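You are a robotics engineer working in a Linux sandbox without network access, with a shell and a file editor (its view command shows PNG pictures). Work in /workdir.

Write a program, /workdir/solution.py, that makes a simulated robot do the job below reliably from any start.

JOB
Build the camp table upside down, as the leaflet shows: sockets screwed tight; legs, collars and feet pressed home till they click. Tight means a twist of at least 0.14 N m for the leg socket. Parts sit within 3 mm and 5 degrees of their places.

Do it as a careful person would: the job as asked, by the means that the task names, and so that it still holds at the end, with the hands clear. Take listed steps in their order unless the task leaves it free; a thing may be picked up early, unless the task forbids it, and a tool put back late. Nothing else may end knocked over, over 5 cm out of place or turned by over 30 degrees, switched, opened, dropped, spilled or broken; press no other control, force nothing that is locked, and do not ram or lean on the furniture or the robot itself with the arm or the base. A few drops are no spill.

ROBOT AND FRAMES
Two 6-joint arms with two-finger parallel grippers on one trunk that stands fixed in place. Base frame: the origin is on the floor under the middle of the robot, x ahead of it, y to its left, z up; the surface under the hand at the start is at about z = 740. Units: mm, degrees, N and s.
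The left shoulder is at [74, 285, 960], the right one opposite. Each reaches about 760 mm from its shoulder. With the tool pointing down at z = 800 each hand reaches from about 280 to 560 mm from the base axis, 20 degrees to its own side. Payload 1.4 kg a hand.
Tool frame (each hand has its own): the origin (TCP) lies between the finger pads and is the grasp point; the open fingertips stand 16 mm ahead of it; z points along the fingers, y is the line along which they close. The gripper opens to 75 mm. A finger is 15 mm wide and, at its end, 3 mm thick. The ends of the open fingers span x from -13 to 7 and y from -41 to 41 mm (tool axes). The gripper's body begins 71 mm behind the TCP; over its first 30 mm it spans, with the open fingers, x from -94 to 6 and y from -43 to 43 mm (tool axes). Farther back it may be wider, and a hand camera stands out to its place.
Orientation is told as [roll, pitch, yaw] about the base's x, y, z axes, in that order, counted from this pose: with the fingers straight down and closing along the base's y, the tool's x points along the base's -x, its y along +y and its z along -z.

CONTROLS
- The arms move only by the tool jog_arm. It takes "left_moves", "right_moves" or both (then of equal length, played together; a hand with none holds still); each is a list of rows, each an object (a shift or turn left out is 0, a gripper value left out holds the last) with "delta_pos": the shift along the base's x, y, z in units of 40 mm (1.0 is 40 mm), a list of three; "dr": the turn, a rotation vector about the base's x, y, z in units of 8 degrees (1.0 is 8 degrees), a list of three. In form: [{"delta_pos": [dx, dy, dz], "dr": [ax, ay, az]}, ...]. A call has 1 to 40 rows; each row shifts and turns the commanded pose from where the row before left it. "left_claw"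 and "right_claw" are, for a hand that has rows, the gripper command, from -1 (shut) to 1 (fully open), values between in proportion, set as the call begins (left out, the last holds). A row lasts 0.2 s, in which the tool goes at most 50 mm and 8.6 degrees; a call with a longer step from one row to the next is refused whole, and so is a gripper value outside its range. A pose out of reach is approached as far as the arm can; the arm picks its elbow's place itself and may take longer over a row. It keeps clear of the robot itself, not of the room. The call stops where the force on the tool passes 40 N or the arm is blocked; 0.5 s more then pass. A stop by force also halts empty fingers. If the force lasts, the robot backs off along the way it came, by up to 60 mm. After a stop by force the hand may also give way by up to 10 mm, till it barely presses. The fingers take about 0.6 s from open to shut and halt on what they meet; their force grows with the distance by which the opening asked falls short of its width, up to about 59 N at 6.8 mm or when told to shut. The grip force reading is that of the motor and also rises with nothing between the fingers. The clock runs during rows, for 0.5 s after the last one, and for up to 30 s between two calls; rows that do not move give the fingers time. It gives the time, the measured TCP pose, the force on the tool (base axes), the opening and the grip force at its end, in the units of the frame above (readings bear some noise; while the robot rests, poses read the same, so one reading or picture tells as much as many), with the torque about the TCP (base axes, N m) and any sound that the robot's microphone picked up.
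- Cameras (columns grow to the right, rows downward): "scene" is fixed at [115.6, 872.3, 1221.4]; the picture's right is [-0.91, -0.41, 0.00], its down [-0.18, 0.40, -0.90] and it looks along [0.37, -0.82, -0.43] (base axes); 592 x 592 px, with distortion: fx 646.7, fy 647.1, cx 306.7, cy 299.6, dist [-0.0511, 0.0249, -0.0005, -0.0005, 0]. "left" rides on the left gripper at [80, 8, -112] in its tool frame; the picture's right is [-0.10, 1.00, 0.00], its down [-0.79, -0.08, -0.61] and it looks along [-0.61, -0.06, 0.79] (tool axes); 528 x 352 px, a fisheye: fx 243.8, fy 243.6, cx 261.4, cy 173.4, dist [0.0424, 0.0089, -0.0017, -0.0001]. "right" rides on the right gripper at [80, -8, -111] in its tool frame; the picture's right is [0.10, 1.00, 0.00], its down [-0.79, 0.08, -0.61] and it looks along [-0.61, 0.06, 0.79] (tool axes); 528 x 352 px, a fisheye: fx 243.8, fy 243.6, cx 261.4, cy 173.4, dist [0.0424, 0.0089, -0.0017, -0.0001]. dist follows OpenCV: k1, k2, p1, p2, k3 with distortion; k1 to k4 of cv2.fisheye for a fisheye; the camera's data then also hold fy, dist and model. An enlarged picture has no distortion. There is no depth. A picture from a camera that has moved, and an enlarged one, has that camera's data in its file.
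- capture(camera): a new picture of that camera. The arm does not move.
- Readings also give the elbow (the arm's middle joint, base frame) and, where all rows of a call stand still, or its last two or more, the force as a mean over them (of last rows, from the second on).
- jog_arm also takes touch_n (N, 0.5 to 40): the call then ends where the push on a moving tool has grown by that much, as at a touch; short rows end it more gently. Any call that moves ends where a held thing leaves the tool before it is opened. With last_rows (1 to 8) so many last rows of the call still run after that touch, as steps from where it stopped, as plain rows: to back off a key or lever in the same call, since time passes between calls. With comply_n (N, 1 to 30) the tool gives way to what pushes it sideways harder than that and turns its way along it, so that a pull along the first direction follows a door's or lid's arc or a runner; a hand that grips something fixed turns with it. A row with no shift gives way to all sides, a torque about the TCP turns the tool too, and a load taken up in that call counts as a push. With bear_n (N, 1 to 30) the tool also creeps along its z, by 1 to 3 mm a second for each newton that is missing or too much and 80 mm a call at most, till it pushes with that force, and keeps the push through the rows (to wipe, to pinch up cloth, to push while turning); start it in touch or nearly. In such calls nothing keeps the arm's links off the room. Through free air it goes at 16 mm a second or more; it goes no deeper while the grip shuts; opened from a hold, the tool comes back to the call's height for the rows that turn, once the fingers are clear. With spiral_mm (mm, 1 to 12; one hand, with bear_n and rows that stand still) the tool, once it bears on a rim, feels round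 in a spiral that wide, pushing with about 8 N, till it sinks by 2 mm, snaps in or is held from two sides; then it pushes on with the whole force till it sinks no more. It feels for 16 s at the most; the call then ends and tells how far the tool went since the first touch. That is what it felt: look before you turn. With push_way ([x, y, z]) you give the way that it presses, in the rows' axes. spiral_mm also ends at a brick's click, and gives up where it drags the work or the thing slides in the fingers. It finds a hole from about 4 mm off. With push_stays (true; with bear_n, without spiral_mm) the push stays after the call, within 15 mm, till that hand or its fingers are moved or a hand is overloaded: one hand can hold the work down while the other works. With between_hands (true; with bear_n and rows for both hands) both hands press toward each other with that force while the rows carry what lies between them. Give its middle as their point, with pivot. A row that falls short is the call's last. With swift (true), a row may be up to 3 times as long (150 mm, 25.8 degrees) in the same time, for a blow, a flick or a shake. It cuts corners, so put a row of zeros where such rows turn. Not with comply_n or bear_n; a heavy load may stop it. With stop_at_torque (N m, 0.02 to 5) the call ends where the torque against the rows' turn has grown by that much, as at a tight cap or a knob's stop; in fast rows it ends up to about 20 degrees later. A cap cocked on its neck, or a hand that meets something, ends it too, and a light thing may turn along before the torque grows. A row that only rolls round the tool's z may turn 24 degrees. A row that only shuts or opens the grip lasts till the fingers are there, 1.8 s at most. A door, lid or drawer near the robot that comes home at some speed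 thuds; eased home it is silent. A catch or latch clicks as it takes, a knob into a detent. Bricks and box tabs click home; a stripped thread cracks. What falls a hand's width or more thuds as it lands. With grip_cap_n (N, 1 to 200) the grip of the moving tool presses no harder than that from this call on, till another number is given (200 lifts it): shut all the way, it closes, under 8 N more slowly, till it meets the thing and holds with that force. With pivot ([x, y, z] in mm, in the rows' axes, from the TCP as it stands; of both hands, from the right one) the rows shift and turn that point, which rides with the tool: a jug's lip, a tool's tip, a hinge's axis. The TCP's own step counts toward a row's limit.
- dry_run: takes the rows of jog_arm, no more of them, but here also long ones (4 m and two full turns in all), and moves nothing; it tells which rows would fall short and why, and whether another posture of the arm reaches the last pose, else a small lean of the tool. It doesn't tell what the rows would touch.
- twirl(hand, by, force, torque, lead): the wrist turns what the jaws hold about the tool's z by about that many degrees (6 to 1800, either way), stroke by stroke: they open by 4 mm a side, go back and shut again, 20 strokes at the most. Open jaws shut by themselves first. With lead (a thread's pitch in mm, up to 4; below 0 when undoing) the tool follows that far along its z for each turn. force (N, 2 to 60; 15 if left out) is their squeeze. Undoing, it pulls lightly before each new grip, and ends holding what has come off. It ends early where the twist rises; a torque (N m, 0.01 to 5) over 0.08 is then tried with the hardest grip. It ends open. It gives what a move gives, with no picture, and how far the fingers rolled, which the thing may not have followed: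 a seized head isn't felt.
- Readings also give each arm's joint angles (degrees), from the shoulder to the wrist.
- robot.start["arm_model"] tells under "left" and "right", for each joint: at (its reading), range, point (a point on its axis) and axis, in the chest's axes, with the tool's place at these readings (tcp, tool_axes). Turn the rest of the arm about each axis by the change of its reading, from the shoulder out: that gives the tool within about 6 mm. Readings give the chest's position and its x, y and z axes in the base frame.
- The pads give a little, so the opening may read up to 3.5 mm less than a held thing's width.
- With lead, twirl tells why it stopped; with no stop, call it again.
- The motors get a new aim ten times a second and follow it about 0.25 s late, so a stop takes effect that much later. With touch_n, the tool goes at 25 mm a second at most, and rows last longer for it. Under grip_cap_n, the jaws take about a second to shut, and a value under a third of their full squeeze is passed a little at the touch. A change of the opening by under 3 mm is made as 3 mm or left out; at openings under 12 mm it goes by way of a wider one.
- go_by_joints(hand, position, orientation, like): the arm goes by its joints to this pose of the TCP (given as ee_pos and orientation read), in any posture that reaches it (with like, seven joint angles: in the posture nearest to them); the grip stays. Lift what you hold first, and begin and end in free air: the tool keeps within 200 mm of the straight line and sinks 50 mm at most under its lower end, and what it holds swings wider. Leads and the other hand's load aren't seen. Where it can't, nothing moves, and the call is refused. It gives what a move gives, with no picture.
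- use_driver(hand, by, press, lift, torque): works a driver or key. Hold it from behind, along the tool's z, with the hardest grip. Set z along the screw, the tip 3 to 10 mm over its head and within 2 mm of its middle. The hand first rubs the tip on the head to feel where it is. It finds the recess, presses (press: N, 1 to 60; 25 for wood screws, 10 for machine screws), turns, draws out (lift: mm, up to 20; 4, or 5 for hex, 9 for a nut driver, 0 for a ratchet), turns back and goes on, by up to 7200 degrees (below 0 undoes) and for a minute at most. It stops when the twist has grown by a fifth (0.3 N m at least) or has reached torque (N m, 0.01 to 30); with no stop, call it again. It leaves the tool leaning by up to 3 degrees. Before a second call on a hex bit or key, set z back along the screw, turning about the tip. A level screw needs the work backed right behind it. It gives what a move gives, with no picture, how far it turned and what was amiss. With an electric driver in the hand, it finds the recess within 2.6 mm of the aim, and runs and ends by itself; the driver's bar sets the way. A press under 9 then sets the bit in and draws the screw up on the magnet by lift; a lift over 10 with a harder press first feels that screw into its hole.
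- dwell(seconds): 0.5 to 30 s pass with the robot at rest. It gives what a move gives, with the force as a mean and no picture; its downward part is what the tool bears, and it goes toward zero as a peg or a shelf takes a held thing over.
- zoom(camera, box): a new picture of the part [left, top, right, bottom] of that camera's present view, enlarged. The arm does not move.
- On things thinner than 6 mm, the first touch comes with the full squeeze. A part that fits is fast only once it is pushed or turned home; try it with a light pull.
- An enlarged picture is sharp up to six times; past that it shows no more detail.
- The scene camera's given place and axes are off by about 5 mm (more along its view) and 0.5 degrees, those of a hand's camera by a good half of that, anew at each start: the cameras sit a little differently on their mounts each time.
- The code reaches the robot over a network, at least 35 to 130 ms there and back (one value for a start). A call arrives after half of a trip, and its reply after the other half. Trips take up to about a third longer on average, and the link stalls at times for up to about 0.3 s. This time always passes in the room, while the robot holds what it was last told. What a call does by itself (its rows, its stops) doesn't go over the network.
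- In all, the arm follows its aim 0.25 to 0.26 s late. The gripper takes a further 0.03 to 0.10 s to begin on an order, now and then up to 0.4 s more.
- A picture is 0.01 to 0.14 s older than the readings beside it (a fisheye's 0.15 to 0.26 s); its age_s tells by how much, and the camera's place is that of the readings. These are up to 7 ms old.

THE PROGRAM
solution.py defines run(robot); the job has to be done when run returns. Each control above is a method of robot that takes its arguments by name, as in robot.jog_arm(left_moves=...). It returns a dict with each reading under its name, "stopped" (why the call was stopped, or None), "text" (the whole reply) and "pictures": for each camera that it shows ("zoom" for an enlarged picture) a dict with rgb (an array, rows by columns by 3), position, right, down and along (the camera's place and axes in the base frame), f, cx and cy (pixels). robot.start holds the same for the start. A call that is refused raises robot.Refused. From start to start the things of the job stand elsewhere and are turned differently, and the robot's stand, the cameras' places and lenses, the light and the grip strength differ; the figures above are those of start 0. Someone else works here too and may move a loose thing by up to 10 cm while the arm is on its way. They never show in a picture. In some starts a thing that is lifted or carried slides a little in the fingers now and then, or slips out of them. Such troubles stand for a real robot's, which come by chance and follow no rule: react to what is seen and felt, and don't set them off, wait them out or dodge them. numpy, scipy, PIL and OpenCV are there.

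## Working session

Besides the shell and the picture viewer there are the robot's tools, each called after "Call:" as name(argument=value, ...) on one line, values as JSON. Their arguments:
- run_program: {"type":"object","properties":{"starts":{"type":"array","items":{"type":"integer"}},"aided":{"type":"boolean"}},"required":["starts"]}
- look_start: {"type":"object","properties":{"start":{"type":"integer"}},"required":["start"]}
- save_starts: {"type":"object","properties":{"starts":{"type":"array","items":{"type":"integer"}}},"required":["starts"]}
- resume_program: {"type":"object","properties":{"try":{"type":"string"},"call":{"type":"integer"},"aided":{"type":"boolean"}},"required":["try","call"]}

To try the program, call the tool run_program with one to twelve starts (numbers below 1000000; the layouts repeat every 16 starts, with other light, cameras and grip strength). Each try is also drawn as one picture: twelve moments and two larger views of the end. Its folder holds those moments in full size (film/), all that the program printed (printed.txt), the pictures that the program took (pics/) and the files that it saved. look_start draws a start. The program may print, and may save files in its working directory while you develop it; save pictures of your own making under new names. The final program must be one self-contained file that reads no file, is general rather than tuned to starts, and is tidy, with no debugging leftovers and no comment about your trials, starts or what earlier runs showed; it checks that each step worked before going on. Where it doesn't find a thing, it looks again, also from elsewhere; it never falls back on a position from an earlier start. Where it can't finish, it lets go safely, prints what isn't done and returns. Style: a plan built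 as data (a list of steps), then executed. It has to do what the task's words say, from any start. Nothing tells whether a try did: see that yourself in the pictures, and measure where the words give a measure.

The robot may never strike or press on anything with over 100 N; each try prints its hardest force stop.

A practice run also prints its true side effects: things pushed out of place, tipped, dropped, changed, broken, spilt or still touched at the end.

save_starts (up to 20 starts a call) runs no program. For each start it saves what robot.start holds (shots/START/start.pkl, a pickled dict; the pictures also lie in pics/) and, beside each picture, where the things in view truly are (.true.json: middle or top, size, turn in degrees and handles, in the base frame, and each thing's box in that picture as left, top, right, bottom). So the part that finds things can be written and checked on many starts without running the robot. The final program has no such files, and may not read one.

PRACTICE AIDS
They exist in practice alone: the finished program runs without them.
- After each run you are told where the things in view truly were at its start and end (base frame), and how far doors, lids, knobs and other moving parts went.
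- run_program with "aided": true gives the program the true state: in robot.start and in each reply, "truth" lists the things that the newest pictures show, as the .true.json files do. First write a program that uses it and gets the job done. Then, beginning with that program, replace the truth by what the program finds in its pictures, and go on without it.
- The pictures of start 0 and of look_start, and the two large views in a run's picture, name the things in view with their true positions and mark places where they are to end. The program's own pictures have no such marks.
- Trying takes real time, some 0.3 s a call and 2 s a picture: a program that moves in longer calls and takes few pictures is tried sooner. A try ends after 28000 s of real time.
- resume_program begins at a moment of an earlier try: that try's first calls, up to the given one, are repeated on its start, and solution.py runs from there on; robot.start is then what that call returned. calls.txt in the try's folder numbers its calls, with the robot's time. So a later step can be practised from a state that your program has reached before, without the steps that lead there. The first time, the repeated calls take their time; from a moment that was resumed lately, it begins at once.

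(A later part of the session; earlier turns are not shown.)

```bash
cd /workdir && cat src/g_plan.py
```

```text
# ---------------------------------------------------------------- grips, routes and paths

LIFT, HOVER = 34.0, 14.0
REGRIP = 1.2
JOINT_LEVERS = np.array([9, 8, 6, 4, 3.5, 2.5])
CHANCE = np.random.default_rng(0)


@dataclass
class Grasp:
    """The tool's pose in a part's frame, the width held, the opening to come with, and how poor a hold it is."""
    frame: np.ndarray
    width: float
    opening: float
    cost: float


def in_view(points, width):
    """Whether the hand's camera has a free sight of these tool-frame points."""
    local = carry(inverse(EYE), points)
    framed = np.abs(np.arctan2(local[:, :2], local[:, 2:])) < np.radians([50, 37])
    free = angle((points - EYE[:3, 3]) * [1, 0, 1], UP) < (50 if width > 11 else 27)
    return framed.all(-1) & free


def rod_grasps(shape):
    """Pinches of a brace's rod, deep ones for a cradle and shallow ones for a level surface."""
    low, high, width = shape.bands[0]
    found = []
    for turn, roll, tilt, floor in itertools.product((0, 180), range(-45, 46, 15), range(-45, 46, 15), (-4.5, 1.7)):
        opening = width + (14 if abs(roll) < 20 and floor < 0 else 7)
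        tool = shift(z=5) @ spin(EX, roll) @ pointing(turn, tilt, (0, 0, 0))
        lowest = carry(tool, block((-5.6, -opening / 2 - 2.7, 0), (7, opening / 2 + 2.7, 0)))[:, 2].min()
        reach = min(7.0, (lowest - floor) / -tool[2, 2])
        grip = reach + 6 * math.tan(math.radians(abs(tilt)))
        cost = abs(roll) / 60 + abs(tilt) / 150 + 2 / max(grip, 0.1) + 1.0 * (floor > 0)
        found += [Grasp(shift(along) @ tool @ shift(z=reach - 16), width, opening, cost + abs(along) / 120)
                  for along in np.linspace(low + 16, high - 16, 5) if grip > 3]
    return found


@functools.cache
def grasps(kind):
    """A spread of pinches in which the fingers have a line of contact and touch nothing else."""
    shape = SHAPES[kind]
    if shape.rod:
        return rod_grasps(shape)
    body, sections, found = Obstacles([], shape.cylinders), np.array(FINGER)[::-1], []
    for (low, high, width), tilt in itertools.product(shape.bands, range(-140, 141, 10)):
        line = balls(np.outer(np.arange(low + 0.25, high, 0.5), UP), 0)
        cover = hand_balls(round(width + 1.5))
        fingers, rest = cover[cover[:, 3] <= 2] * [1, 1, 1, 0], cover[cover[:, 3] > 2]
        short = high - low < 25
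        heights = spaced(low - 2, high + 2, 1) if short else spaced(low + 9, high - 9, 25)
        tools = np.array([pointing(0, tilt, (0, 0, height)) @ shift(z=-depth) for height in heights for depth in (2, 6, 9.5)])
        x, _, z = np.moveaxis(carry_balls(inverse(tools), line)[..., :3], -1, 0)
        inside = np.minimum(np.minimum(16 - z, 7 - x), 0.8 * (x - np.interp(z, sections[:, 0], sections[:, 1])))
        contact = np.minimum(np.sum(np.clip((inside - 1) / 3, 0, 1) * (z > -25), -1) / 2, 14)
        placed = carry_balls(tools, fingers)
        fine = (contact > 3.4) & (body.gap(placed) > 0) & (body.gap(carry_balls(tools, rest)) > 3)
        if abs(tilt) < 70:
            fine &= placed[..., 2].min(-1) > 2.4
        tips = (tools @ shift(z=16))[:, :3, 3]
        merit = np.where(fine, contact + 0.02 * (tips[:, 2] - 5 * np.abs(tips[:, 0])), -np.inf)
        for _ in range(4):
            k = merit.argmax()
            if np.isfinite(merit[k]):
                unseen = not in_view(carry(inverse(tools[k]), [[0, 0, shape.middle[2] * short]]), width)[0]
                found.append(Grasp(tools[k], width, width + 14, 4 / contact[k] + 1.5 * unseen))
                merit[norm(tips - tips[k]) < (2.9 if short else 12)] = -np.inf
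    if kind == "socket":
        found += [Grasp(shift(*shape.middle) @ spin(EX, side) @ pointing(0, 0, (0, 0, 13)), 40, 54, 0.9) for side in (-90, 90)]
    return found


@functools.cache
def rough_grasps(kind):
    """Narrow, shallow and slanted pinches for getting a part out of a tight place, and the holds that they straighten into."""
    shape, picks, holds = SHAPES[kind], [], []
    shallow = [Grasp(pointing(0, tilt, (0, 0, (low + high) / 2)) @ shift(x=aside, z=-12.7), width, width + 14, 0.85)
               for low, high, width in shape.bands for tilt in range(-140, 141, 10) for aside in (0.5, 3.5) if shape.height < 25]
    for grasp, slant in itertools.product(grasps(kind) + shallow, (0,) if shape.long else range(-24, 25, 8)):
        frame = shift(*shape.middle) @ spin(EX, slant) @ shift(*-shape.middle) @ grasp.frame
        across = carry(inverse(frame), shape.vertices)[:, 1]
        opening = round((np.ptp(across) if slant else grasp.width) + 7)
        frame = frame @ shift(y=(across.min() + across.max()) / 2 * bool(slant))
        picks.append(Grasp(frame, grasp.width, opening, grasp.cost + abs(slant) / 20))
        holds.append(replace(grasp, opening=opening))
    return picks, holds


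def strain(joints, least=3.0):
    room = joint_room(joints)
    awkward = np.abs(joints[..., 4:] - [90, 0]).sum(-1) / 300 + np.maximum(0, 65 - joints[..., 2]) / 60
    return np.where(room > least, np.maximum(0, 1 - room / 18), np.inf) + awkward


def pressing_cost(hand, joints, force):
    """How badly postures suit for pressing: the joints give way, and the pose aimed at has to be within reach."""
    pressed, give = joints + wind_up(hand, joints, -force * UP), lag(hand, joints, force) / MOST_LAG
    free = Obstacles([TRUNK], ARM_BASES).gap(bulk_balls(hand, pressed, forward(hand, pressed))) > 0
    return np.where(free & (joint_room(pressed) > 0), give + 2 * np.maximum(0, give - 1), 3)


class Stance:
    """A pose of a part, maybe on supports that it is slid onto, and what coming and going there costs each hand.

    The costs, by grasp and symmetry, begin as hopeful guesses and are checked on demand.
    """

    def __init__(self, world, part, frame, rise=LIFT, supports=(), force=0.0, extra=0.0, spare=0.0, choices=None,
                 postures=PARKED):
        rise = world.mouth(supports[0])[2] - frame[2, 3] + HOVER if supports else rise
        self.world, self.part, self.frame, self.rise, self.supports = world, part, frame, rise, supports
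        self.force, self.extra, self.spare, self.postures = force, extra, spare, postures
        self.base = world.ground(frame)
        self.local, self.grasps = inverse(world.base(self.base)) @ frame, choices or grasps(part.kind)
        self.tools = frame @ SHAPES[part.kind].symmetries @ np.array([grasp.frame for grasp in self.grasps])[:, None]
        self.openings = np.array([grasp.opening for grasp in self.grasps])
        heights = self.tools[..., 2, :] @ np.array([(7, 0, 16, 1), (-5.6, 0, 16, 1), (-94, 0, -63, 1), (87, 0, -120, 1)]).T
        sideways = np.abs(self.tools[..., 2, 1])
        tips = heights[..., :2].min(-1) - sideways * (self.openings[:, None] / 2 + 2.7)
        body = np.minimum(heights[..., 2] - 43 * sideways, heights[..., 3] - 19) + BOARD_THICK
        above = np.minimum(tips, body) > world.level(carry(frame, SHAPES[part.kind].middle), -20) + 1.5
        self.costs, self.checked, self.obstacles = {}, {}, {}
        for hand in HANDS:
            self.costs[hand], self.checked[hand] = np.full(above.shape, np.inf), np.zeros(above.shape, bool)
            guess = world.belief.guess_joints(hand, np.array([self.tools[above], moved(self.tools[above], rise * UP)]))
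            self.costs[hand][above] = strain(guess, -3).max(0) + extra

    def check(self, hand, indices, count=3):
        """Checks the most hopeful symmetries of these grasps for reach and clearance, also on the way up and back."""
        costs, world = self.costs[hand], self.world
        best = np.argsort(costs[indices], axis=1)[:, :count]
        rows, columns = np.repeat(indices, best.shape[1]), best.ravel()
        fresh = np.isfinite(costs[rows, columns]) & ~self.checked[hand][rows, columns]
        rows, columns = rows[fresh], columns[fresh]
        if not len(rows):
            return
        if hand not in self.obstacles:
            self.obstacles[hand] = world.obstacles(hand, [self.part], postures=self.postures)
        tools = self.tools[rows, columns]
        ways = [moved(tools, share * self.rise * UP) for share in (0, 0.5, 1)] + [tools @ shift(z=-share * BACK_OFF) for share in (0.5, 1)]
        joints = world.belief.joints_for(hand, np.array(ways), 2)
        found, least = strain(joints, 3 + self.spare).max(0) + self.extra, np.full(len(rows), np.inf)
        if self.force:
            found += pressing_cost(hand, joints[0], self.force)
        for posture, opening in itertools.product(joints, set(self.openings[rows])):
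            alive = np.isfinite(found) & (least > 1.5) & (self.openings[rows] == opening)
            if alive.any():
                gaps = world.gaps(self.obstacles[hand], hand, posture[alive], opening, spare=self.spare)
                least[alive] = np.minimum(least[alive], gaps)
        found += 0.5 * np.maximum(0, 1 - least / 10) + 1.0 * np.maximum(0, 1 - least / 4)
        found += 2.5 * np.maximum(0, 1 - self.things.gap(bulk_balls(hand, joints[0], tools)) / 14)
        costs[rows, columns] = np.where(least > 1.5, found, np.inf)
        self.checked[hand][rows, columns] = True

    def things(self):
        return self.world.obstacles(skip=[self.part], surfaces=False)

    def hopes(self):
        """Costs by hand, grasp and symmetry; unchecked ones count as a little worse than guessed."""
        return np.array([self.costs[hand] + 0.3 * ~self.checked[hand] for hand in HANDS])

    def best(self, hand):
        """The cheapest cost and tool pose for one hand."""
        while True:
            hopes = self.hopes()[HANDS.index(hand)]
            g, k = np.unravel_index(hopes.argmin(), hopes.shape)
            if np.isinf(hopes[g, k]) or self.checked[hand][g, k]:
                return hopes[g, k], self.tools[g, k]
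            self.check(hand, np.argsort(hopes.min(1))[:8])


@dataclass
class Move:
    """One grip; pick is the tool's pose in the part's frame."""
    hand: str
    grasp: Grasp
    pick: np.ndarray
    target: Stance


def cheapest_moves(start, stops, goals, limit=np.inf):
    """The cheapest chain of grips from a stance to a goal, by way of any stops, and its cost."""
    if not goals:
        return [], np.inf
    nodes = [start, *stops, *goals]
    own = np.array([grasp.cost for grasp in start.grasps]) + REGRIP
    own = own + start.world.whim * (CHANCE.random((2, len(own))) + CHANCE.random((2, 1)))
    hopes = np.array([node.hopes().min(-1) for node in nodes], np.float32)
    lengths = np.array([(hope + own + hopes).min((1, 2)) for hope in hopes])
    while True:
        graph = np.where(np.isfinite(lengths), lengths, 0)
        graph[-len(goals):] = 0
        costs, before = dijkstra(graph, indices=0, return_predecessors=True)
        path = [len(nodes) - len(goals) + costs[-len(goals):].argmin()]
        if not costs[path[0]] < limit:
            return [], np.inf
        while path[0]:
            path.insert(0, before[path[0]])
        moves = []
        for i, j in zip(path, path[1:]):
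            both = hopes[i] + own + hopes[j]
            h, g = np.unravel_index(both.argmin(), both.shape)
            hand, picks = HANDS[h], {k: nodes[k].hopes()[h, g].argmin() for k in (i, j)}
            if all(nodes[k].checked[hand][g, picks[k]] for k in (i, j)):
                moves.append(Move(hand, nodes[j].grasps[g], inverse(nodes[i].frame) @ nodes[i].tools[g, picks[i]], nodes[j]))
                continue
            for k in (i, j):
                nodes[k].check(hand, np.argsort(both[h])[:min(8, np.isfinite(both[h]).sum())])
                hopes[k] = nodes[k].hopes().min(-1)
                lengths[k] = lengths[:, k] = (hopes[k] + own + hopes).min((1, 2))
            break
        else:
            return moves, costs[path[-1]]


def free_spots(world, part, anchors, heading=0):
    """Level places with room around them for a part, one near each anchor and well apart."""
    shape, board = SHAPES[part.kind], world.belief.board
    length = 2 * shape.rod or shape.height * (part.kind == "leg")
    reach = 20 if length else shape.height / 2 + 12
    offsets = spaced(-length / 2, length / 2, 25)[:, None] * (rotation(heading * UP) @ EX)
    spots = carry(board, [(x, y, 0) for x in range(-130, 131, 13) for y in range(-520, 400, 13)])
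    ends = spots[:, None] + offsets[[0, len(offsets) // 2, -1]]
    spots[:, 2] = world.level(ends, reach + 4).max(1)
    spots = spots[spots[:, 2] == world.level(ends, -reach - 4).min(1)]
    obstacles = world.obstacles(skip=[part], surfaces=False)
    room = obstacles.gap(balls(spots[:, None] + offsets + 12 * UP, reach).reshape(len(spots), -1, 4))
    wide = obstacles.gap(balls(spots + 90 * UP, 60)[:, None])
    costs, chosen = np.where(room > 4, -room / 25 - wide / 50, np.inf), []
    for anchor in anchors:
        if np.isfinite(costs).any():
            chosen.append(spots[np.argmin(costs + norm((spots - anchor)[:, :2]) / 150)])
            costs[norm(spots - chosen[-1]) < 45] = np.inf
    return chosen


def stages(world, part, goal, choices=None):
    """Stances in which a part can be set down to be gripped anew."""
    shape, board, top = SHAPES[part.kind], world.belief.board, world.belief.top
    anchors = np.array([(*xy, goal[2]) for xy in ((420, 0), (420, -220), goal[:2], (400, 120), (450, 300))])
    if shape.rod:
        frames = [board @ shift(0, y, 7) for kind, y in CRADLES if kind == part.kind]
        if part.kind == "short brace" and not world.loose("long brace"):
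            frames += [top @ shift(0, y, home("long brace", 0)[2, 3] + 8.5) for y in (0, -50, 50)]
        frames += [resting(part.kind, 0, heading, spot) for heading in (0, 90, 45, 135)
                   for spot in free_spots(world, part, anchors, heading)]
    elif part.kind == "leg":
        frames = [resting(part.kind, 90, heading + turn, spot) for heading in range(0, 180, 30)
                  for spot in free_spots(world, part, anchors[:2], heading) for turn in (0, 180)]
    else:
        spots = free_spots(world, part, np.vstack([anchors] * 2))
        frames = [resting(part.kind, 0, 0, spot) for spot in spots]
        frames += [resting(part.kind, shape.tilts[1], heading, spot) for spot in spots[:2] for heading in range(0, 360, 45)]
    taken = [world.frame(other) for other in world.parts if other.kind == part.kind and other.base not in HANDS]
    places = [(frame, []) for frame in frames] + [(world.frame(cup), [cup]) for cup in world.loose("cup") if part.kind == "leg"]
    for frame, supports in places:
        if all(norm(other[:3, 3] - frame[:3, 3]) > 20 or angle(other[:3, 2], frame[:3, 2]) > 20 for other in taken):
            yield Stance(world, part, frame, supports=supports, spare=3, choices=choices)


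def route(world, part, goals):
    """The moves that take a part to one of its goals; none if there is no way."""
    start = Stance(world, part, world.frame(part))
    moves, cost = cheapest_moves(start, [], goals)
    if goals and cost > 4.5:
        longer, _ = cheapest_moves(start, list(stages(world, part, goals[0].frame[:3, 3])), goals, cost - 0.5)
        moves = longer or moves
    return moves


def havens(world, part, blocked, choices=None):
    """Stances in which a part is away from a blocked one. A leg waits best in a socket; collars and feet keep off the top."""
    sockets = [other for other in world.parts if other.kind == "socket" and other.done and not world.fitted("leg", other.slot)]
    if part.kind == "leg" and sockets:
        return [Stance(world, part, world.belief.top @ home("leg", socket.slot), supports=[socket]) for socket in sockets]
    return [stance for stance in stages(world, part, world.middle(part), choices)
            if norm((stance.frame[:3, 3] - world.middle(blocked))[:2]) > (80 if part is blocked else 170)
            and not (part.kind in TOPPINGS and world.ground(stance.frame, 65) == "top")]


def rough_move(world, part):
    """A part and a move that gets it out of a tight place, if there is one."""
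    picks, holds = rough_grasps(part.kind)
    moves, _ = cheapest_moves(Stance(world, part, world.frame(part), choices=picks), [], havens(world, part, part, holds))
    return (part, moves[0]) if moves else None


def clearing_move(world, part):
    """One of the fewest loose things that keep a part from being taken, and a move that gets it out of the way."""
    near = sorted((other for kind in STOCK for other in world.loose(kind) if other is not part),
                  key=lambda other: norm((world.middle(other) - world.middle(part))[:2]))[:4]
    for group in (group for count in (1, 2, 3) for group in itertools.combinations(near, count)):
        start = Stance(world.without(group), part, world.frame(part), choices=rough_grasps(part.kind)[0])
        if any(start.best(hand)[0] < 2.5 + len(group) for hand in HANDS):
            for other in group:
                if moves := route(world, other, havens(world, other, part)):
                    return other, moves[0]
    return None


def hemmed_in(world, plan):
    """The loose collars and feet that the top may sweep away, or that will be hard to take once the legs and braces stand."""
    later = world.without([part for part in world.parts if SHAPES[part.kind].long])
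    later.parts += [Part(step.kind, "top", home(step.kind, step.slot)) for step in plan if step.kind not in TOPPINGS]
    starts = [Stance(later, part, world.frame(part)) for kind in TOPPINGS for part in world.loose(kind)]
    return [start.part for start in starts if world.ground(start.frame, 38) == "top"
            or world.ground(start.frame, 100) == "top" and min(start.best(hand)[0] for hand in HANDS) > 2]


def firmest_move(world, part):
    """The grip that suits best for pressing a part where it stands."""
    start, goal = (Stance(world, part, world.frame(part), 0, force=25) for _ in range(2))
    moves, _ = cheapest_moves(start, [], [goal])
    if not moves:
        raise Setback(f"the {part.kind} can't be gripped where it stands")
    return moves[0]


def longest_stroke(world, part, frame):
    """The hand, the grasp and the clockwise run of spins, in degrees, that turn a socket best."""
    upper = {round(angle(grasp.frame[:3, 2], -UP)): replace(grasp, width=27, opening=44) for grasp in grasps(part.kind)[::-1]
             if grasp.frame[2, 3] > 25 and grasp.frame[0, 2] >= 0 and grasp.frame[2, 2] < -0.45}
    stance, best = Stance(world, part, frame, 5, spare=3, choices=list(upper.values()), postures=WATCHING), (0.0, None)
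    for hand in HANDS:
        stance.check(hand, np.arange(len(upper)), 36)
        for (tilt, grasp), costs in zip(upper.items(), stance.costs[hand]):
            for first, count in itertools.product(range(36), range(4, 19)):
                merit = np.sum(1.3 - costs[(first - np.arange(count)) % 36]) * (1 - tilt / 120)
                if merit > best[0]:
                    best = (merit, (hand, grasp, 10.0 * (first - np.arange(count))))
    if not best[0]:
        raise Setback("there is no room to turn the socket")
    return best[1]


def joint_span(start, end):
    """About how far the hand travels between two postures, in mm."""
    return norm((end - start) * JOINT_LEVERS)


def find_path(world, hand, goal, width, load, margin):
    """Joint waypoints to a goal posture, by way of raised postures where the straight way is blocked."""
    start, obstacles = world.arms[hand].joints, world.obstacles(hand)
    ends = np.array([start, goal])
    tight = world.gaps(obstacles, hand, ends, width, load) - 1.5

    @functools.cache
    def free(i, j):
        samples = np.linspace(nodes[i], nodes[j], 2 + int(joint_span(nodes[i], nodes[j]) / 12))
        needed = np.minimum(margin, (tight + 0.15 * joint_span(ends, samples[:, None])).min(-1))
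        return all((world.gaps(obstacles, hand, samples[k::4], width, load) >= needed[k::4]).all()
                   for k in range(min(4, len(samples))))

    def way_out(joints):
        for _ in range(12):
            tries = np.clip(joints + CHANCE.normal(0, 7 / JOINT_LEVERS, (40, 6)), JOINT_LOW + 2, JOINT_HIGH - 2)
            joints = tries[np.argmax(world.gaps(obstacles, hand, tries, width, load) + 0.3 * forward(hand, tries)[:, 2, 3])]
            yield joints

    tools = world.belief.tool(hand, ends)
    lifts = [np.array([0, -a, -b, c, 0, 0]) for a, b, c in ((12, 0, 6), (25, 0, 12), (25, 20, 30), (45, -10, 20))]
    near = [[joints + lift for lift in lifts]
            + [world.belief.joints_for(hand, moved(tool, up * UP - back * unit((tool[:3, 3] - MOUNT[hand]) * [1, 1, 0])), 2)
               for up, back in ((40, 0), (90, 0), (150, 0), (40, 60), (110, 70), (200, 80))]
            + [world.belief.joints_for(hand, tool @ shift(z=-70), 2)] for joints, tool in zip(ends, tools)]
    nodes = [start, goal] + [joints for side in near for joints in side if joint_room(joints) > 1]
    nodes += list(np.clip(CHANCE.normal(ends.mean(0) - [0, 25, 5, 0, 0, 0], [20, 15, 20, 25, 20, 30], (12, 6)),
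                          JOINT_LOW + 5, JOINT_HIGH - 5))
    nodes = np.array(nodes + [joints for end in ends if margin < 15 for joints in way_out(end)])
    usable = np.r_[True, True, world.gaps(obstacles, hand, nodes[2:], width, load) > min(margin, tight.min() + 2)]
    lengths = np.where(usable & usable[:, None], joint_span(nodes, nodes[:, None]) + 40, np.inf)
    while True:
        _, before = dijkstra(np.where(np.isfinite(lengths), lengths, 0), indices=1, return_predecessors=True)
        if before[0] < 0:
            return None
        path = [0]
        while path[-1] != 1:
            path.append(before[path[-1]])
        blocked = next((edge for edge in zip(path, path[1:]) if not free(*edge)), None)
        if blocked is None:
            return nodes[path[1:]]
        lengths[blocked], lengths[blocked[::-1]] = np.inf, np.inf


def viewpoints(world, hand, targets, distance, seen_from=(), skip=(), beside=None):
    """Postures from which a hand's camera has a free view of some points, best first.

    The view is steep, or from the side where it is to watch the arm beside it at work.
    """
    target = np.mean(targets, 0)
    turns = np.array([pointing(heading, tilt, (0, 0, 0)) for heading in range(-120, 121, 15) for tilt in range(-15, 96, 10)])
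    rays = np.concatenate([turns[:, :3, :3] @ rotation(-a * EY)[:, 2] for a in (12, 27)] * 4)
    ranges = np.repeat(distance * np.array([1, 1.25, 1.5, 1.8]), len(rays) // 4)
    eyes = target - rays * ranges[:, None]
    turns = np.concatenate([turns] * 8)
    joints = world.belief.joints_for(hand, moved(turns, eyes - turns[:, :3, :3] @ EYE[:3, 3]), 2)
    costs = (strain(joints) + np.abs(angle(rays, -UP) - (60 if beside else 0)) / 40 + ranges / distance
             + np.abs(joints[:, 4:] - [90, 0]).sum(-1) / 200 + joint_span(joints, world.arms[hand].joints) / 1500)
    for eye in seen_from:
        costs += 2 * np.maximum(0, 1 - angle(rays, target - eye) / 30)
        if beside:
            costs += 1.5 * np.abs(unit(rays[:, :2]) @ unit((target - eye)[:2])) ** 2 / len(seen_from)
    order = np.argsort(costs)[:min(400, np.isfinite(costs).sum())]
    order = order[world.gaps(world.obstacles(hand, postures=None if beside else PARKED), hand, joints[order], OPEN) > 20][:80]
    things = world.obstacles(skip=skip, surfaces=False)
    for point in targets if len(order) else ():
        sights = point + (eyes[order] - point)[:, None] * np.linspace(0.08, 1, 30)[:, None]
        hidden = things.gap(balls(sights, 12).reshape(-1, 30, 4)) < 0
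        hidden |= angle(np.einsum("nji,nj->ni", turns[order, :3, :3], point - eyes[order]) * [1, 0, 1], UP) > 30
        if beside:
            cover = np.vstack([carry_balls(beside.tool, hand_balls(round(beside.width))), link_balls(beside.hand, beside.joints)])
            hidden |= (cdist(sights.reshape(-1, 3), cover[:, :3]) < cover[:, 3] + 9).reshape(len(order), -1).any(1)
        costs[order] += 1.5 * hidden
    return list(joints[order[np.argsort(costs[order])]])
```

```bash
cd /workdir && cat src/h_find.py src/d_belief.py src/b_shapes.py
```

```text
# ---------------------------------------------------------------- finding loose parts

FAIR_FIT = {"socket": 0.58, "leg": 0.5, "long brace": 0.55, "short brace": 0.55, "collar": 0.45, "foot": 0.68}
LOOKALIKES = {kind: list(kinds) for kinds in (("socket", "foot"), ("collar",), ("leg",), ("long brace", "short brace")) for kind in kinds}
SURVEY = [[(-40, -280), (-60, -440), (-165, -130)],
          [(120, -470), (195, -300), (-165, -330), (195, -390)],
          [(205, -290), (-165, 60), (-150, -530), (195, -345), (60, -540), (0, -200)],
          [(0, 0), (-165, 250), (0, 300), (140, 100), (0, 480), (220, 330), (-160, 480)]]


def disc(diameter):
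    return cv2.getStructuringElement(cv2.MORPH_ELLIPSE, (diameter, diameter))


def streaks(cue, length):
    """What of a map belongs to straight lines of this many cells: edges, rods, shadows and wood grain."""
    wide, found = cv2.dilate(cue, disc(3)), []
    for way in RING[:len(RING) // 2] * (length // 2):
        ends = np.rint([length // 2 - way, length // 2 + way]).astype(int)
        found.append(cv2.morphologyEx(wide, cv2.MORPH_OPEN, cv2.line(np.zeros((length, length), np.uint8), *ends, 1)))
    return np.max(found, 0).clip(0)


def peaks(values, seen, size):
    """How far patches of a map, under so many cells across, rise above what is seen around them."""
    sums, counts = (cv2.blur(np.float32(image), (61, 61)) for image in (values * seen, seen))
    return cv2.morphologyEx(np.float32(np.where(seen, values, sums / (counts + 1e-4))), cv2.MORPH_TOPHAT, disc(size))


def suspects(world, view):
    """Places where something unknown stands out from the table, clearest first, with the kinds it may be."""
    xs, ys = np.arange(TABLE_LOW[0] - 30, 330, 2.0), np.arange(TABLE_LOW[1] + 10, TABLE_HIGH[1], 2.0)
    ground = carry(world.belief.board, np.stack(np.broadcast_arrays(xs[:, None], ys[None], 4.0), -1))
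    pixels, rays = view.project(ground), ground - view.frame[:3, 3]
    colour = view.sample(view.image, pixels)
    seen = (view.sample(view.hidden, pixels, 1) == 0) & (angle(rays, -UP) < 52) & (angle(rays, view.frame[:3, 2]) < 55)
    seen[xs < TABLE_LOW[0] + 6] = False
    dark = peaks(-np.log(colour.max(-1) + 10), seen, 27) / 0.3 * greyness(colour)
    on_wood = peaks(tint(colour, "blue"), seen, 19) * greyness(colour)
    cues = [(tint(colour, "blue") - 0.4, ["collar"]), (tint(colour, "orange") - 0.9, ["leg"]),
            (np.maximum(dark, on_wood), ["socket", "foot"]), (dark, ["long brace", "short brace"])]
    found = []
    for cue, kinds in cues:
        cue = np.float32(cue * seen)
        if not SHAPES[kinds[0]].long:
            cue -= streaks(cue, 35)
        cue = cv2.GaussianBlur(cv2.morphologyEx(cue, cv2.MORPH_OPEN, disc(3)), (0, 0), 2.0)
        for i, j in np.argwhere((cue > 0.4) & (cue == cv2.dilate(cue, disc(19)))):
            near = (slice(max(i - 9, 0), i + 10), slice(max(j - 9, 0), j + 10))
            found.append((cue[i, j] + 9 * (kinds == ["collar"]), np.average(ground[near], (0, 1), cue[near].clip(0) ** 2), kinds))
    return [entry[1:] for entry in sorted(found, key=lambda entry: -entry[0])]


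def leans(kind, frame):
    return min(abs(angle(frame[:3, 2], UP) - tilt) for tilt in SHAPES[kind].tilts) > 7


def refine(world, view, kind, frame):
    """Fits a part from a close guess; it rests on what is under it."""
    tilt = 6 if leans(kind, frame) else 0.7
    fit = fit_shape([view], SHAPES[kind].pieces, world.rest(kind, frame, -1.5), doubt([tilt, tilt, 4], [1.5, 1.5, 0.8]),
                    SHAPES[kind].middle)
    rested = world.rest(kind, fit.frame, -1.5)
    return replace(fit, frame=rested) if abs(rested[2, 3] - fit.frame[2, 3]) < 4 else fit


def grounded(world, view, kind, frame):
    """A pose, sunk along the line of sight till the part rests on something."""
    sight = carry(frame, SHAPES[kind].middle) - view.frame[:3, 3]
    tries = (moved(frame, sight / sight[2] * rise) for rise in range(-18, 19))
    return next((low for low in tries if world.rest(kind, low, -1.5)[2, 3] < low[2, 3] + 0.5), frame)


def lying_at(world, kind, point, tilts):
    """Poses in which a part may lie if its most striking place is at a point."""
    shape = SHAPES[kind]
    striking = np.array([shape.rod, 0, min(shape.middle[2], 44)])
    frames = [resting(kind, tilt, heading, point) for tilt in tilts
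              for heading in (range(0, 360, 3 if shape.long else 12) if tilt % 180 or shape.rod else [0])]
    return [(kind, world.rest(kind, moved(frame, frame[:3, :3] @ (shape.middle - striking)))) for frame in frames]


def identify(world, view, point, kinds):
    """The kind and fit that best explain what lies at a point, in any pose that it can rest in."""
    def fits(candidates, count):
        chosen = []
        for _, kind, frame in search(view, candidates, 28):
            axes = [known[:3, 2] for other, known in chosen if other == kind]
            if len(axes) < count and all(angle(frame[:3, 2], axis) > 25 for axis in axes):
                chosen.append((kind, frame))
        return [(kind, refine(world, view, kind, grounded(world, view, kind, frame))) for kind, frame in chosen]

    def merit(entry):
        kind, fit = entry
        return fit.quality + 0.12 * (kind == "socket") + 0.05 * (fit.frame[2, 2] > 0.9) - 0.06 * leans(kind, fit.frame)

    found = fits([guess for kind in kinds for guess in lying_at(world, kind, point, SHAPES[kind].tilts)], 3)
    if world.level(point, 30) != world.level(point, -30) and not SHAPES[kinds[0]].long:
        found += fits([guess for kind in kinds for guess in lying_at(world, kind, point, (20, 40, 60, 78, 112, 128))], 2)
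    return max(found, key=merit)


def shown(view, kind, frame):
    """The share of a part's outline that a picture shows."""
    hull = cv2.convexHull(np.float32(view.project(carry(frame, SHAPES[kind].vertices))))[:, 0]
    ahead = np.roll(hull, 1, 0)
    return np.average(1 - view.sample(view.hidden, np.linspace(hull, ahead, 7), 1).mean(0), weights=norm(ahead - hull))


@dataclass(eq=False)
class Sighting:
    """What a picture suggests: a kind, its fit, the share of it in view, and where it was seen from."""
    kind: str
    fit: Fit
    share: float
    eye: np.ndarray

    @property
    def middle(self):
        return carry(self.fit.frame, SHAPES[self.kind].middle)

    @property
    def clear(self):
        """Whether it needs no second look; a foot on its side is easily mistaken."""
        enough = self.share > 0.6 if self.kind != "foot" else self.share > 0.85 and self.fit.frame[2, 2] > 0.9
        return enough and self.fit.quality > FAIR_FIT[self.kind] + 0.13

    def bears_out(self, other):
        fair = all(one.fit.quality > FAIR_FIT[one.kind] and one.share > 0.4 for one in (self, other))
        apart = angle(self.eye - self.middle, other.eye - self.middle) > 10
        return fair and apart and self.kind == other.kind and norm(self.middle - other.middle) < 7


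def refit(world, view, part):
    """Fits a known part anew: a loose one may lie a little aside, a fitted one may sit too high or askew."""
    shape, before = SHAPES[part.kind], world.frame(part)
    if part.slot is not None:
        seat = world.belief.top @ home(part.kind, part.slot)
        rises = np.arange(1, 2 if part.kind == "leg" else TRAVEL[part.kind], 8)
        guesses = [seat @ shift(z=rise) @ spin(EY, pitch) for pitch in ((0, -5, 5) if shape.rod else (0,)) for rise in rises]
        return best_fit([view], shape.pieces, guesses, doubt([0.3, 2 if shape.rod else 0.3, 0.3], [0.8, 0.8, 3], seat[:3, :3]))
    if shape.long:
        return fit_shape([view], shape.pieces, before, doubt([0.7, 0.7, 2], [2.5, 2.5, 0.7]), shape.middle)
    turns = (-12, -6, 0, 6, 12) if before[2, 2] < 0.99 else (0,)
    found = search(view, [(part.kind, swung(before, world.middle(part), turn)) for turn in turns], 10)[0][2]
    guesses = [before] + [found] * int(norm((found - before)[:3, 3]) < 18)
    return max((refine(world, view, part.kind, frame) for frame in guesses), key=lambda fit: fit.quality)
# ---------------------------------------------------------------- where hands, board and top truly are


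def rim_runs(half, corner, height, material, eye=None):
    """The straight edges of a slab's outline; sides that face the eye count at their foot."""
    runs = []
    for axis, sign in itertools.product((0, 1), (-1, 1)):
        outward, along = sign * np.eye(3)[axis], np.eye(3)[1 - axis] * (half[1 - axis] - corner)
        middle = outward * half[axis] + UP * (0 if eye is not None and eye @ outward > half[axis] else height)
        runs.append((middle - along, middle + along, outward, material))
    return runs


class Belief:
    """A Kalman filter over each arm's errors and the poses of the board and the table top.

    An arm's errors are: joint offsets, sag under weight, its mount, its camera's seat, and
    play in the joints, which only holds near the posture in which it was seen.
    """

    SPREADS = {"offset": [1.0, 1.5, 1.5, 2.0, 1.5, 2.0], "sag": [0.15, 0.3, 1.0, 1.0],
               "mount": [0.5, 0.8, 0.3, 5.0, 5.0, 4.0], "seat": [0.5, 0.5, 0.5, 4.0, 4.0, 5.0],
               "play": [0.08, 0.06, 0.06, 0.15, 0.15, 0.2]}
    PLAY_RANGE = 40.0

    def __init__(self, seats):
        self.seats, self.eyes = seats, dict(seats)
        self.last = {hand: np.zeros(6) for hand in HANDS}
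        self.slots, self.spreads = {}, []
        entries = [((hand, name), values) for hand in HANDS for name, values in self.SPREADS.items()]
        for key, values in entries + [("board", [0.4, 1.5, 1.5, 4.0]), ("top", [0.4, 1.5, 1.5])]:
            self.slots[key] = np.arange(len(values)) + len(self.spreads)
            self.spreads += values
        self.begin(np.zeros(4))

    def begin(self, top):
        """Starts afresh from a rough yaw and place of the top, which lies in the middle of the board."""
        self.state, self.covariance = np.zeros(len(self.spreads)), np.diag(np.square(self.spreads))
        self.state[self.slots["board"]], self.state[self.slots["top"]] = top, top[:3]
        both = np.r_[self.slots["board"][:3], self.slots["top"]]
        self.covariance[np.ix_(both, both)] += np.tile(np.diag(np.square([3.5, 18.0, 18.0])), (2, 2))

    def value(self, *key):
        return self.state[self.slots[key if len(key) > 1 else key[0]]]

    @property
    def board(self):
        return pose(at=self.value("board")[1:]) @ spin(UP, self.value("board")[0])

    @property
    def top(self):
        return pose(at=np.r_[self.value("top")[1:], self.value("board")[3]]) @ spin(UP, self.value("top")[0])

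    def kept(self, hand, joints):
        return np.exp(-norm(joints - self.last[hand]) / self.PLAY_RANGE)

    def camera(self, hand, joints):
        bent = joints + self.value(hand, "offset") + self.kept(hand, joints)[..., None] * self.value(hand, "play")
        bent[..., 1:5] += self.value(hand, "sag") * weight_torques(hand, joints)
        mount, seat = pose(at=MOUNT[hand]), self.value(hand, "seat")
        return (nudged(mount, self.value(hand, "mount")) @ inverse(mount) @ forward(hand, bent)
                @ self.seats[hand] @ pose(rotation(seat[:3]), seat[3:]))

    def tool(self, hand, joints):
        return self.camera(hand, joints) @ inverse(self.eyes[hand])

    def joints_for(self, hand, tool, rounds=4):
        """The joint readings at which the fingers truly are at these poses."""
        joints = backward(hand, tool)
        for _ in range(rounds):
            joints = backward(hand, tool @ inverse(self.tool(hand, joints)) @ forward(hand, joints))
        return joints

    def guess_joints(self, hand, tool):
        """The same within a few degrees, but quickly."""
        return backward(hand, tool) - self.value(hand, "offset")

    def loosen(self, key, spreads):
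        """Notes that the board or the top may have been pushed."""
        slots = self.slots[key][:3]
        self.covariance[slots, slots] += np.square(spreads)

    def drag_top(self, point, by):
        """Notes that the top was dragged by one point, which also swings it round behind that."""
        lever = (point - self.top[:3, 3]) * (1, 1, 0)
        turn = np.degrees(np.cross(lever, by)[2] / (lever @ lever + TOP_HALF @ TOP_HALF / 3))
        self.state[self.slots["top"]] += np.r_[turn, (swung(self.top, point, turn) - self.top)[:2, 3] + by[:2]]
        self.loosen("top", norm(by) * np.array([0.06, 0.15, 0.15]))

    def arrive(self, hand, joints):
        kept, slots = self.kept(hand, joints) * 0.97, self.slots[hand, "play"]
        self.state[slots] *= kept
        self.covariance[slots] *= kept
        self.covariance[:, slots] *= kept
        self.covariance[slots, slots] += (1 - kept**2) * np.square(self.SPREADS["play"])
        self.last[hand] = joints

    def sensitivity(self, hand, joints, camera):
        """How the camera's twist and the poses of board and top depend on the state."""
        _, points, axes = chain(hand, joints)
        by_joint = np.c_[axes, np.radians(np.cross(axes, camera[:3, 3] - points))].T
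        out = np.zeros((13, len(self.state)))
        out[:6, self.slots[hand, "offset"]] = out[:6, self.slots[hand, "play"]] = by_joint
        out[:6, self.slots[hand, "sag"]] = by_joint[:, 1:5] * weight_torques(hand, joints)
        by_mount = np.eye(6)
        by_mount[3:, :3] = np.radians(np.cross(np.eye(3), camera[:3, 3] - MOUNT[hand])).T
        out[:6, self.slots[hand, "mount"]] = by_mount
        out[:6, self.slots[hand, "seat"]] = np.kron(np.eye(2), camera[:3, :3])
        out[6:, np.r_[self.slots["board"], self.slots["top"]]] = np.eye(7)
        return out

    def observe(self, view, hand, joints):
        """Corrects the state from the outlines of the board and the top.

        Sets the view's pose. Returns False if the top is in good view but not where it should be.
        """
        self.arrive(hand, joints)
        camera, board, top = self.camera(hand, joints), self.board, self.top
        link = self.sensitivity(hand, joints, camera)
        prior = link @ self.covariance @ link.T + np.diag(np.square([0.04] * 3 + [0.15] * 3 + [0.03] + [0.15] * 3
                                                                    + [0.03, 0.1, 0.1]))
        on_top = []

        def outlines(x):
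            view.frame = nudged(camera, x[:6])
            new_board, new_top = nudged(board, np.r_[0, 0, x[6:10]]), nudged(top, np.r_[0, 0, x[10:], x[9]])
            eye = carry(inverse(new_top), view.frame[:3, 3])
            lines = [straight_edges(view, new_board, rim_runs(BOARD_HALF, 5, 0, "mat"), 8),
                     straight_edges(view, new_top, rim_runs(TOP_HALF, 14, TOP_THICK - 0.5, "green", eye), 5)]
            entries = []
            for k, line in enumerate(lines):
                slopes = np.zeros((len(line.points), 13))
                slopes[:, :6] = -line.slopes(view, view.frame[:3, 3])
                own = line.slopes(view, (new_top if k else new_board)[:3, 3])
                slopes[:, [10, 11, 12, 9] if k else [6, 7, 8, 9]] = own[:, 2:]
                entries.append((view, line, slopes))
            on_top[:] = [k > 0 for k, line in enumerate(lines) for _ in line.points]
            return entries

        seeds = range(4 if np.trace(prior[:3, :3]) > 2 else 1)
        fits = [(*align(outlines, prior, 1.0, seed=seed), np.array(on_top, bool)) for seed in seeds]
        x, final, matched, green = max(fits, key=lambda fit: fit[2].sum())
        view.frame = camera
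        if len(matched) < 25 or matched.mean() < 0.3 or green.sum() > 30 and matched[green].mean() < 0.45:
            return green.sum() < 80
        gain = self.covariance @ link.T @ np.linalg.inv(prior)
        self.state = self.state + gain @ x
        self.covariance = self.covariance - gain @ (prior - final) @ gain.T
        self.covariance = (self.covariance + self.covariance.T) / 2
        view.frame = nudged(camera, x[:6])
        return True


def find_top(views, height):
    """A rough yaw and place of the green top: the rectangle that best covers what looks green."""
    cell = 6.0
    xs, ys = np.arange(0, 1000, cell), np.arange(-700, 700, cell)
    ground = np.stack(np.broadcast_arrays(xs[:, None], ys[None], height + TOP_THICK), -1)
    votes = np.zeros(ground.shape[:2], np.float32)
    for view in views:
        pixels = view.project(ground)
        green = tint(view.sample(view.image, pixels), "green")
        votes += np.where(view.sample(view.hidden, pixels, 1) == 0, np.where(green > 0.9, 1, -0.7), 0)
    grid = np.stack(np.broadcast_arrays(np.arange(-36, 37)[:, None], np.arange(-36, 37)[None], 0), -1) * cell
    best = (0.0, None)
    for yaw in range(-45, 46, 3):
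        inside = (np.abs(grid @ rotation(yaw * UP))[..., :2] < TOP_HALF).all(-1).astype(np.float32)
        merit = cv2.filter2D(votes, -1, inside / inside.sum(), borderType=cv2.BORDER_CONSTANT)
        i, j = np.unravel_index(merit.argmax(), merit.shape)
        if merit[i, j] > best[0]:
            best = (merit[i, j], np.array([yaw, xs[i], ys[j], height], float))
    return best[1] if best[0] > 0.2 else None


# ---------------------------------------------------------------- the kit and the hands

# Heights are counted from the board's face, places from the middle of the board or the top.
BOARD_HALF, BOARD_THICK = np.array([155.0, 418.5]), 11.0
BOARD_HEIGHT = 740 + BOARD_THICK
TABLE_LOW, TABLE_HIGH = np.array([-200.0, -620.0]), np.array([450.0, 620.0])
TOP_HALF, TOP_THICK = np.array([115.0, 160.0]), 6.0
STOCK = {"socket": 4, "leg": 4, "long brace": 2, "short brace": 2, "collar": 4, "foot": 4}
TOPPINGS = ("collar", "foot")
CORNERS = [(85.0, -130.0), (85.0, 130.0), (-85.0, -130.0), (-85.0, 130.0)]
CUPS = [(115.0, -212.0 - 57 * k) for k in range(4)]
CRADLES = [("short brace", 211.0), ("short brace", 269.0), ("long brace", 327.0), ("long brace", 385.0)]
LEAFLET = (shift(170, 0, -BOARD_THICK) @ spin(EY, 25), (0, -235, 0), (200, 235, 340))
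RING = np.stack([np.cos(np.arange(48) * math.pi / 24), np.sin(np.arange(48) * math.pi / 24)], -1)


def lathe(material, profile, frame=np.eye(4)):
    """Convex pieces (material, vertices) of a turned shape given as (radius, height) pairs."""
    rings = [carry(frame, np.c_[r * RING, np.full(len(RING), z)]) for r, z in profile]
    return [(material, np.vstack(pair)) for pair in zip(rings, rings[1:])]


def block(low, high):
    return np.array(list(itertools.product(*zip(low, high))), float)


@dataclass
class Shape:
    """Convex pieces for vision, cylinders for collisions, and what matters for gripping it.

    The bands (from, to, diameter) lie along z; in a brace, whose eyes lie a rod's length to each
    side, along x. The tilts are those in which it rests on a level surface.
    """
    pieces: list
    cylinders: list
    height: float
    bands: list = ()
    rod: float = 0.0
    eyes: list = ()
    symmetries: np.ndarray = field(default_factory=lambda: spin(UP, np.arange(0, 360, 10)))
    tilts: tuple = (0,)
    squeeze: float = 200.0

    @property
    def middle(self):
        return np.array([0, 0, self.height / 2])

    @property
    def long(self):
        return self.rod > 0 or self.height > 50

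    @property
    def mouth(self):
        return self.height * UP

    @property
    def openings(self):
        """The middles of the openings that go on first."""
        return np.outer([-1, 1] if self.rod else [0], self.rod * EX)

    @property
    def vertices(self):
        return np.vstack([vertices for _, vertices in self.pieces])


def turned(profiles, steps, bands=(), **more):
    pieces = [piece for material, profile in profiles for piece in lathe(material, profile)]
    cylinders = [((0, 0, low), (0, 0, high), diameter / 2) for low, high, diameter in steps]
    return Shape(pieces, cylinders, steps[-1][1], bands or steps, **more)


def brace_shape(half):
    rod = lathe("steel", [(3.5, z) for z in np.linspace(25 - half, half - 25, 5)], shift(z=5) @ spin(EY, 90))
    cylinders, eyes = [((25 - half, 0, 5), (half - 25, 0, 5), 3.5)], []
    for end in (-1, 1):
        ring = lathe("dark", [(11.3, 0), (12, 0.7), (12, 9.3), (11.3, 10)], shift(x=end * half))
        eyes.append(ring + [("dark", block((end * (half - 25), -5, 0.5), (end * (half - 11), 5, 9.5)))])
        cylinders.append(((end * half, 0, 0), (end * half, 0, 10), 12))
        cylinders.append(((end * (half - 25), 0, 5), (end * (half - 11), 0, 5), 6))
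    return Shape(sum(eyes, rod), cylinders, 10, [(26 - half, half - 26, 7)], half, eyes, spin(UP, [0, 180]))


SHAPES = {
    "socket": turned([("dark", [(14.85, 0), (14.85, 14), (12, 20.3), (12, 39.4), (11.5, 40)])],
                     [(0, 16, 30), (16, 20, 27), (20, 40, 24)], [(0, 14, 30), (20, 40, 24)], tilts=(0, 96.4, 180)),
    "leg": turned([("orange", [(6.5, 0), (8, 1.5), (8, 45), (8, 87.5), (7.5, 88)]),
                   ("steel", [(6, 88), (6, 125), (6, 158), (4.5, 160)])],
                  [(0, 88, 16), (88, 160, 12)], tilts=(90,)),
    "collar": turned([("blue", [(10.4, 0), (11, 0.6), (11, 11.4), (10.4, 12)])], [(0, 12, 22)], tilts=(0, 90)),
    "foot": turned([("rubber", [(10.1, 0), (10.1, 12.6), (11.5, 17.6), (11.5, 21)]), ("cap", [(11.5, 21), (9.8, 22.7)])],
                   [(0, 14, 20.2), (14, 22.7, 23)], [(0, 12.6, 20.2), (15.5, 22, 23)], tilts=(0, 85.4, 180), squeeze=6),
    "long brace": brace_shape(130),
    "short brace": brace_shape(85),
    "stud": turned([("steel", [(3.9, 0), (3.9, 9.8), (2.8, 11.2)])], [(0, 11.2, 8)]),
    "cup": turned([("steel", [(13, 0), (13, 22)])], [(0, 22, 26)]),
}


def resting(kind, tilt, heading, at):
    """The pose of a part that rests at this tilt, its middle over a point of a level surface."""
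    shape = SHAPES[kind]
    frame = spin(UP, heading) @ spin(EY, tilt) @ shift(*-shape.middle)
    return moved(frame, at - UP * carry(frame, shape.vertices)[:, 2].min())


# Cross sections of a finger from its tip back: z, least x, and its thickness at the front and back edges.
FINGER = [(16, -5.6, 2.7, 2.7), (-11.4, -25.4, 7.6, 5), (-35, -39.3, 17.2, 10), (-53, -68, 25, 18), (-63, -94, 26, 22)]
EYE = pose(rotation(-37.6 * EY) @ rotation(90 * UP), (80, 0, -112))
CAMERA_BODY = block((7, -22, -140), (105, 22, -105))


def finger_pieces(width, sections=FINGER):
    """Both fingers as convex pieces in the tool frame."""
    rings = [np.array([(7, 0, z), (x, 0, z), (7, front, z), (x, back, z)]) + [0, width / 2, 0]
             for z, x, front, back in sections]
    return [np.vstack(pair) * [1, side, 1] for side in (1, -1) for pair in zip(rings, rings[1:])]


def hand_pieces(width):
    half = max(45, width / 2 + 26)
    body = [block((-94, -half, -74), (7, half, -63)), block((-94, -43, -101), (7, 43, -74))]
    body += [vertices for _, vertices in lathe("dark", [(31, -200), (31, -101)], shift(x=-TOOL_OFFSET))]
    return finger_pieces(width) + body


# How far above the top's face the parts belong, and how far they slide onto what they are put on.
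LEG_FLOOR = 18.0
SEATS = {"socket": 0, "leg": LEG_FLOOR, "long brace": LEG_FLOOR + 85, "short brace": LEG_FLOOR + 95,
         "collar": LEG_FLOOR + 106, "foot": LEG_FLOOR + 146}
TRAVEL = {kind: {"socket": 11.2, "leg": 40}.get(kind, LEG_FLOOR + 160) - seat for kind, seat in SEATS.items()}


def supports_of(kind, slot):
    """The kinds and slots of what a part is put on."""
    slots = [slot, slot + (1 if kind == "long brace" else 2)] if SHAPES[kind].rod else [slot]
    return [({"socket": "stud", "leg": "socket"}.get(kind, "leg"), k) for k in slots]


def home(kind, slot):
    x, y = CORNERS[slot]
    height = TOP_THICK + SEATS[kind]
    if kind == "long brace":
        return shift(x, 0, height) @ spin(UP, 90)
    return shift(x * (kind != "short brace"), y, height)
```

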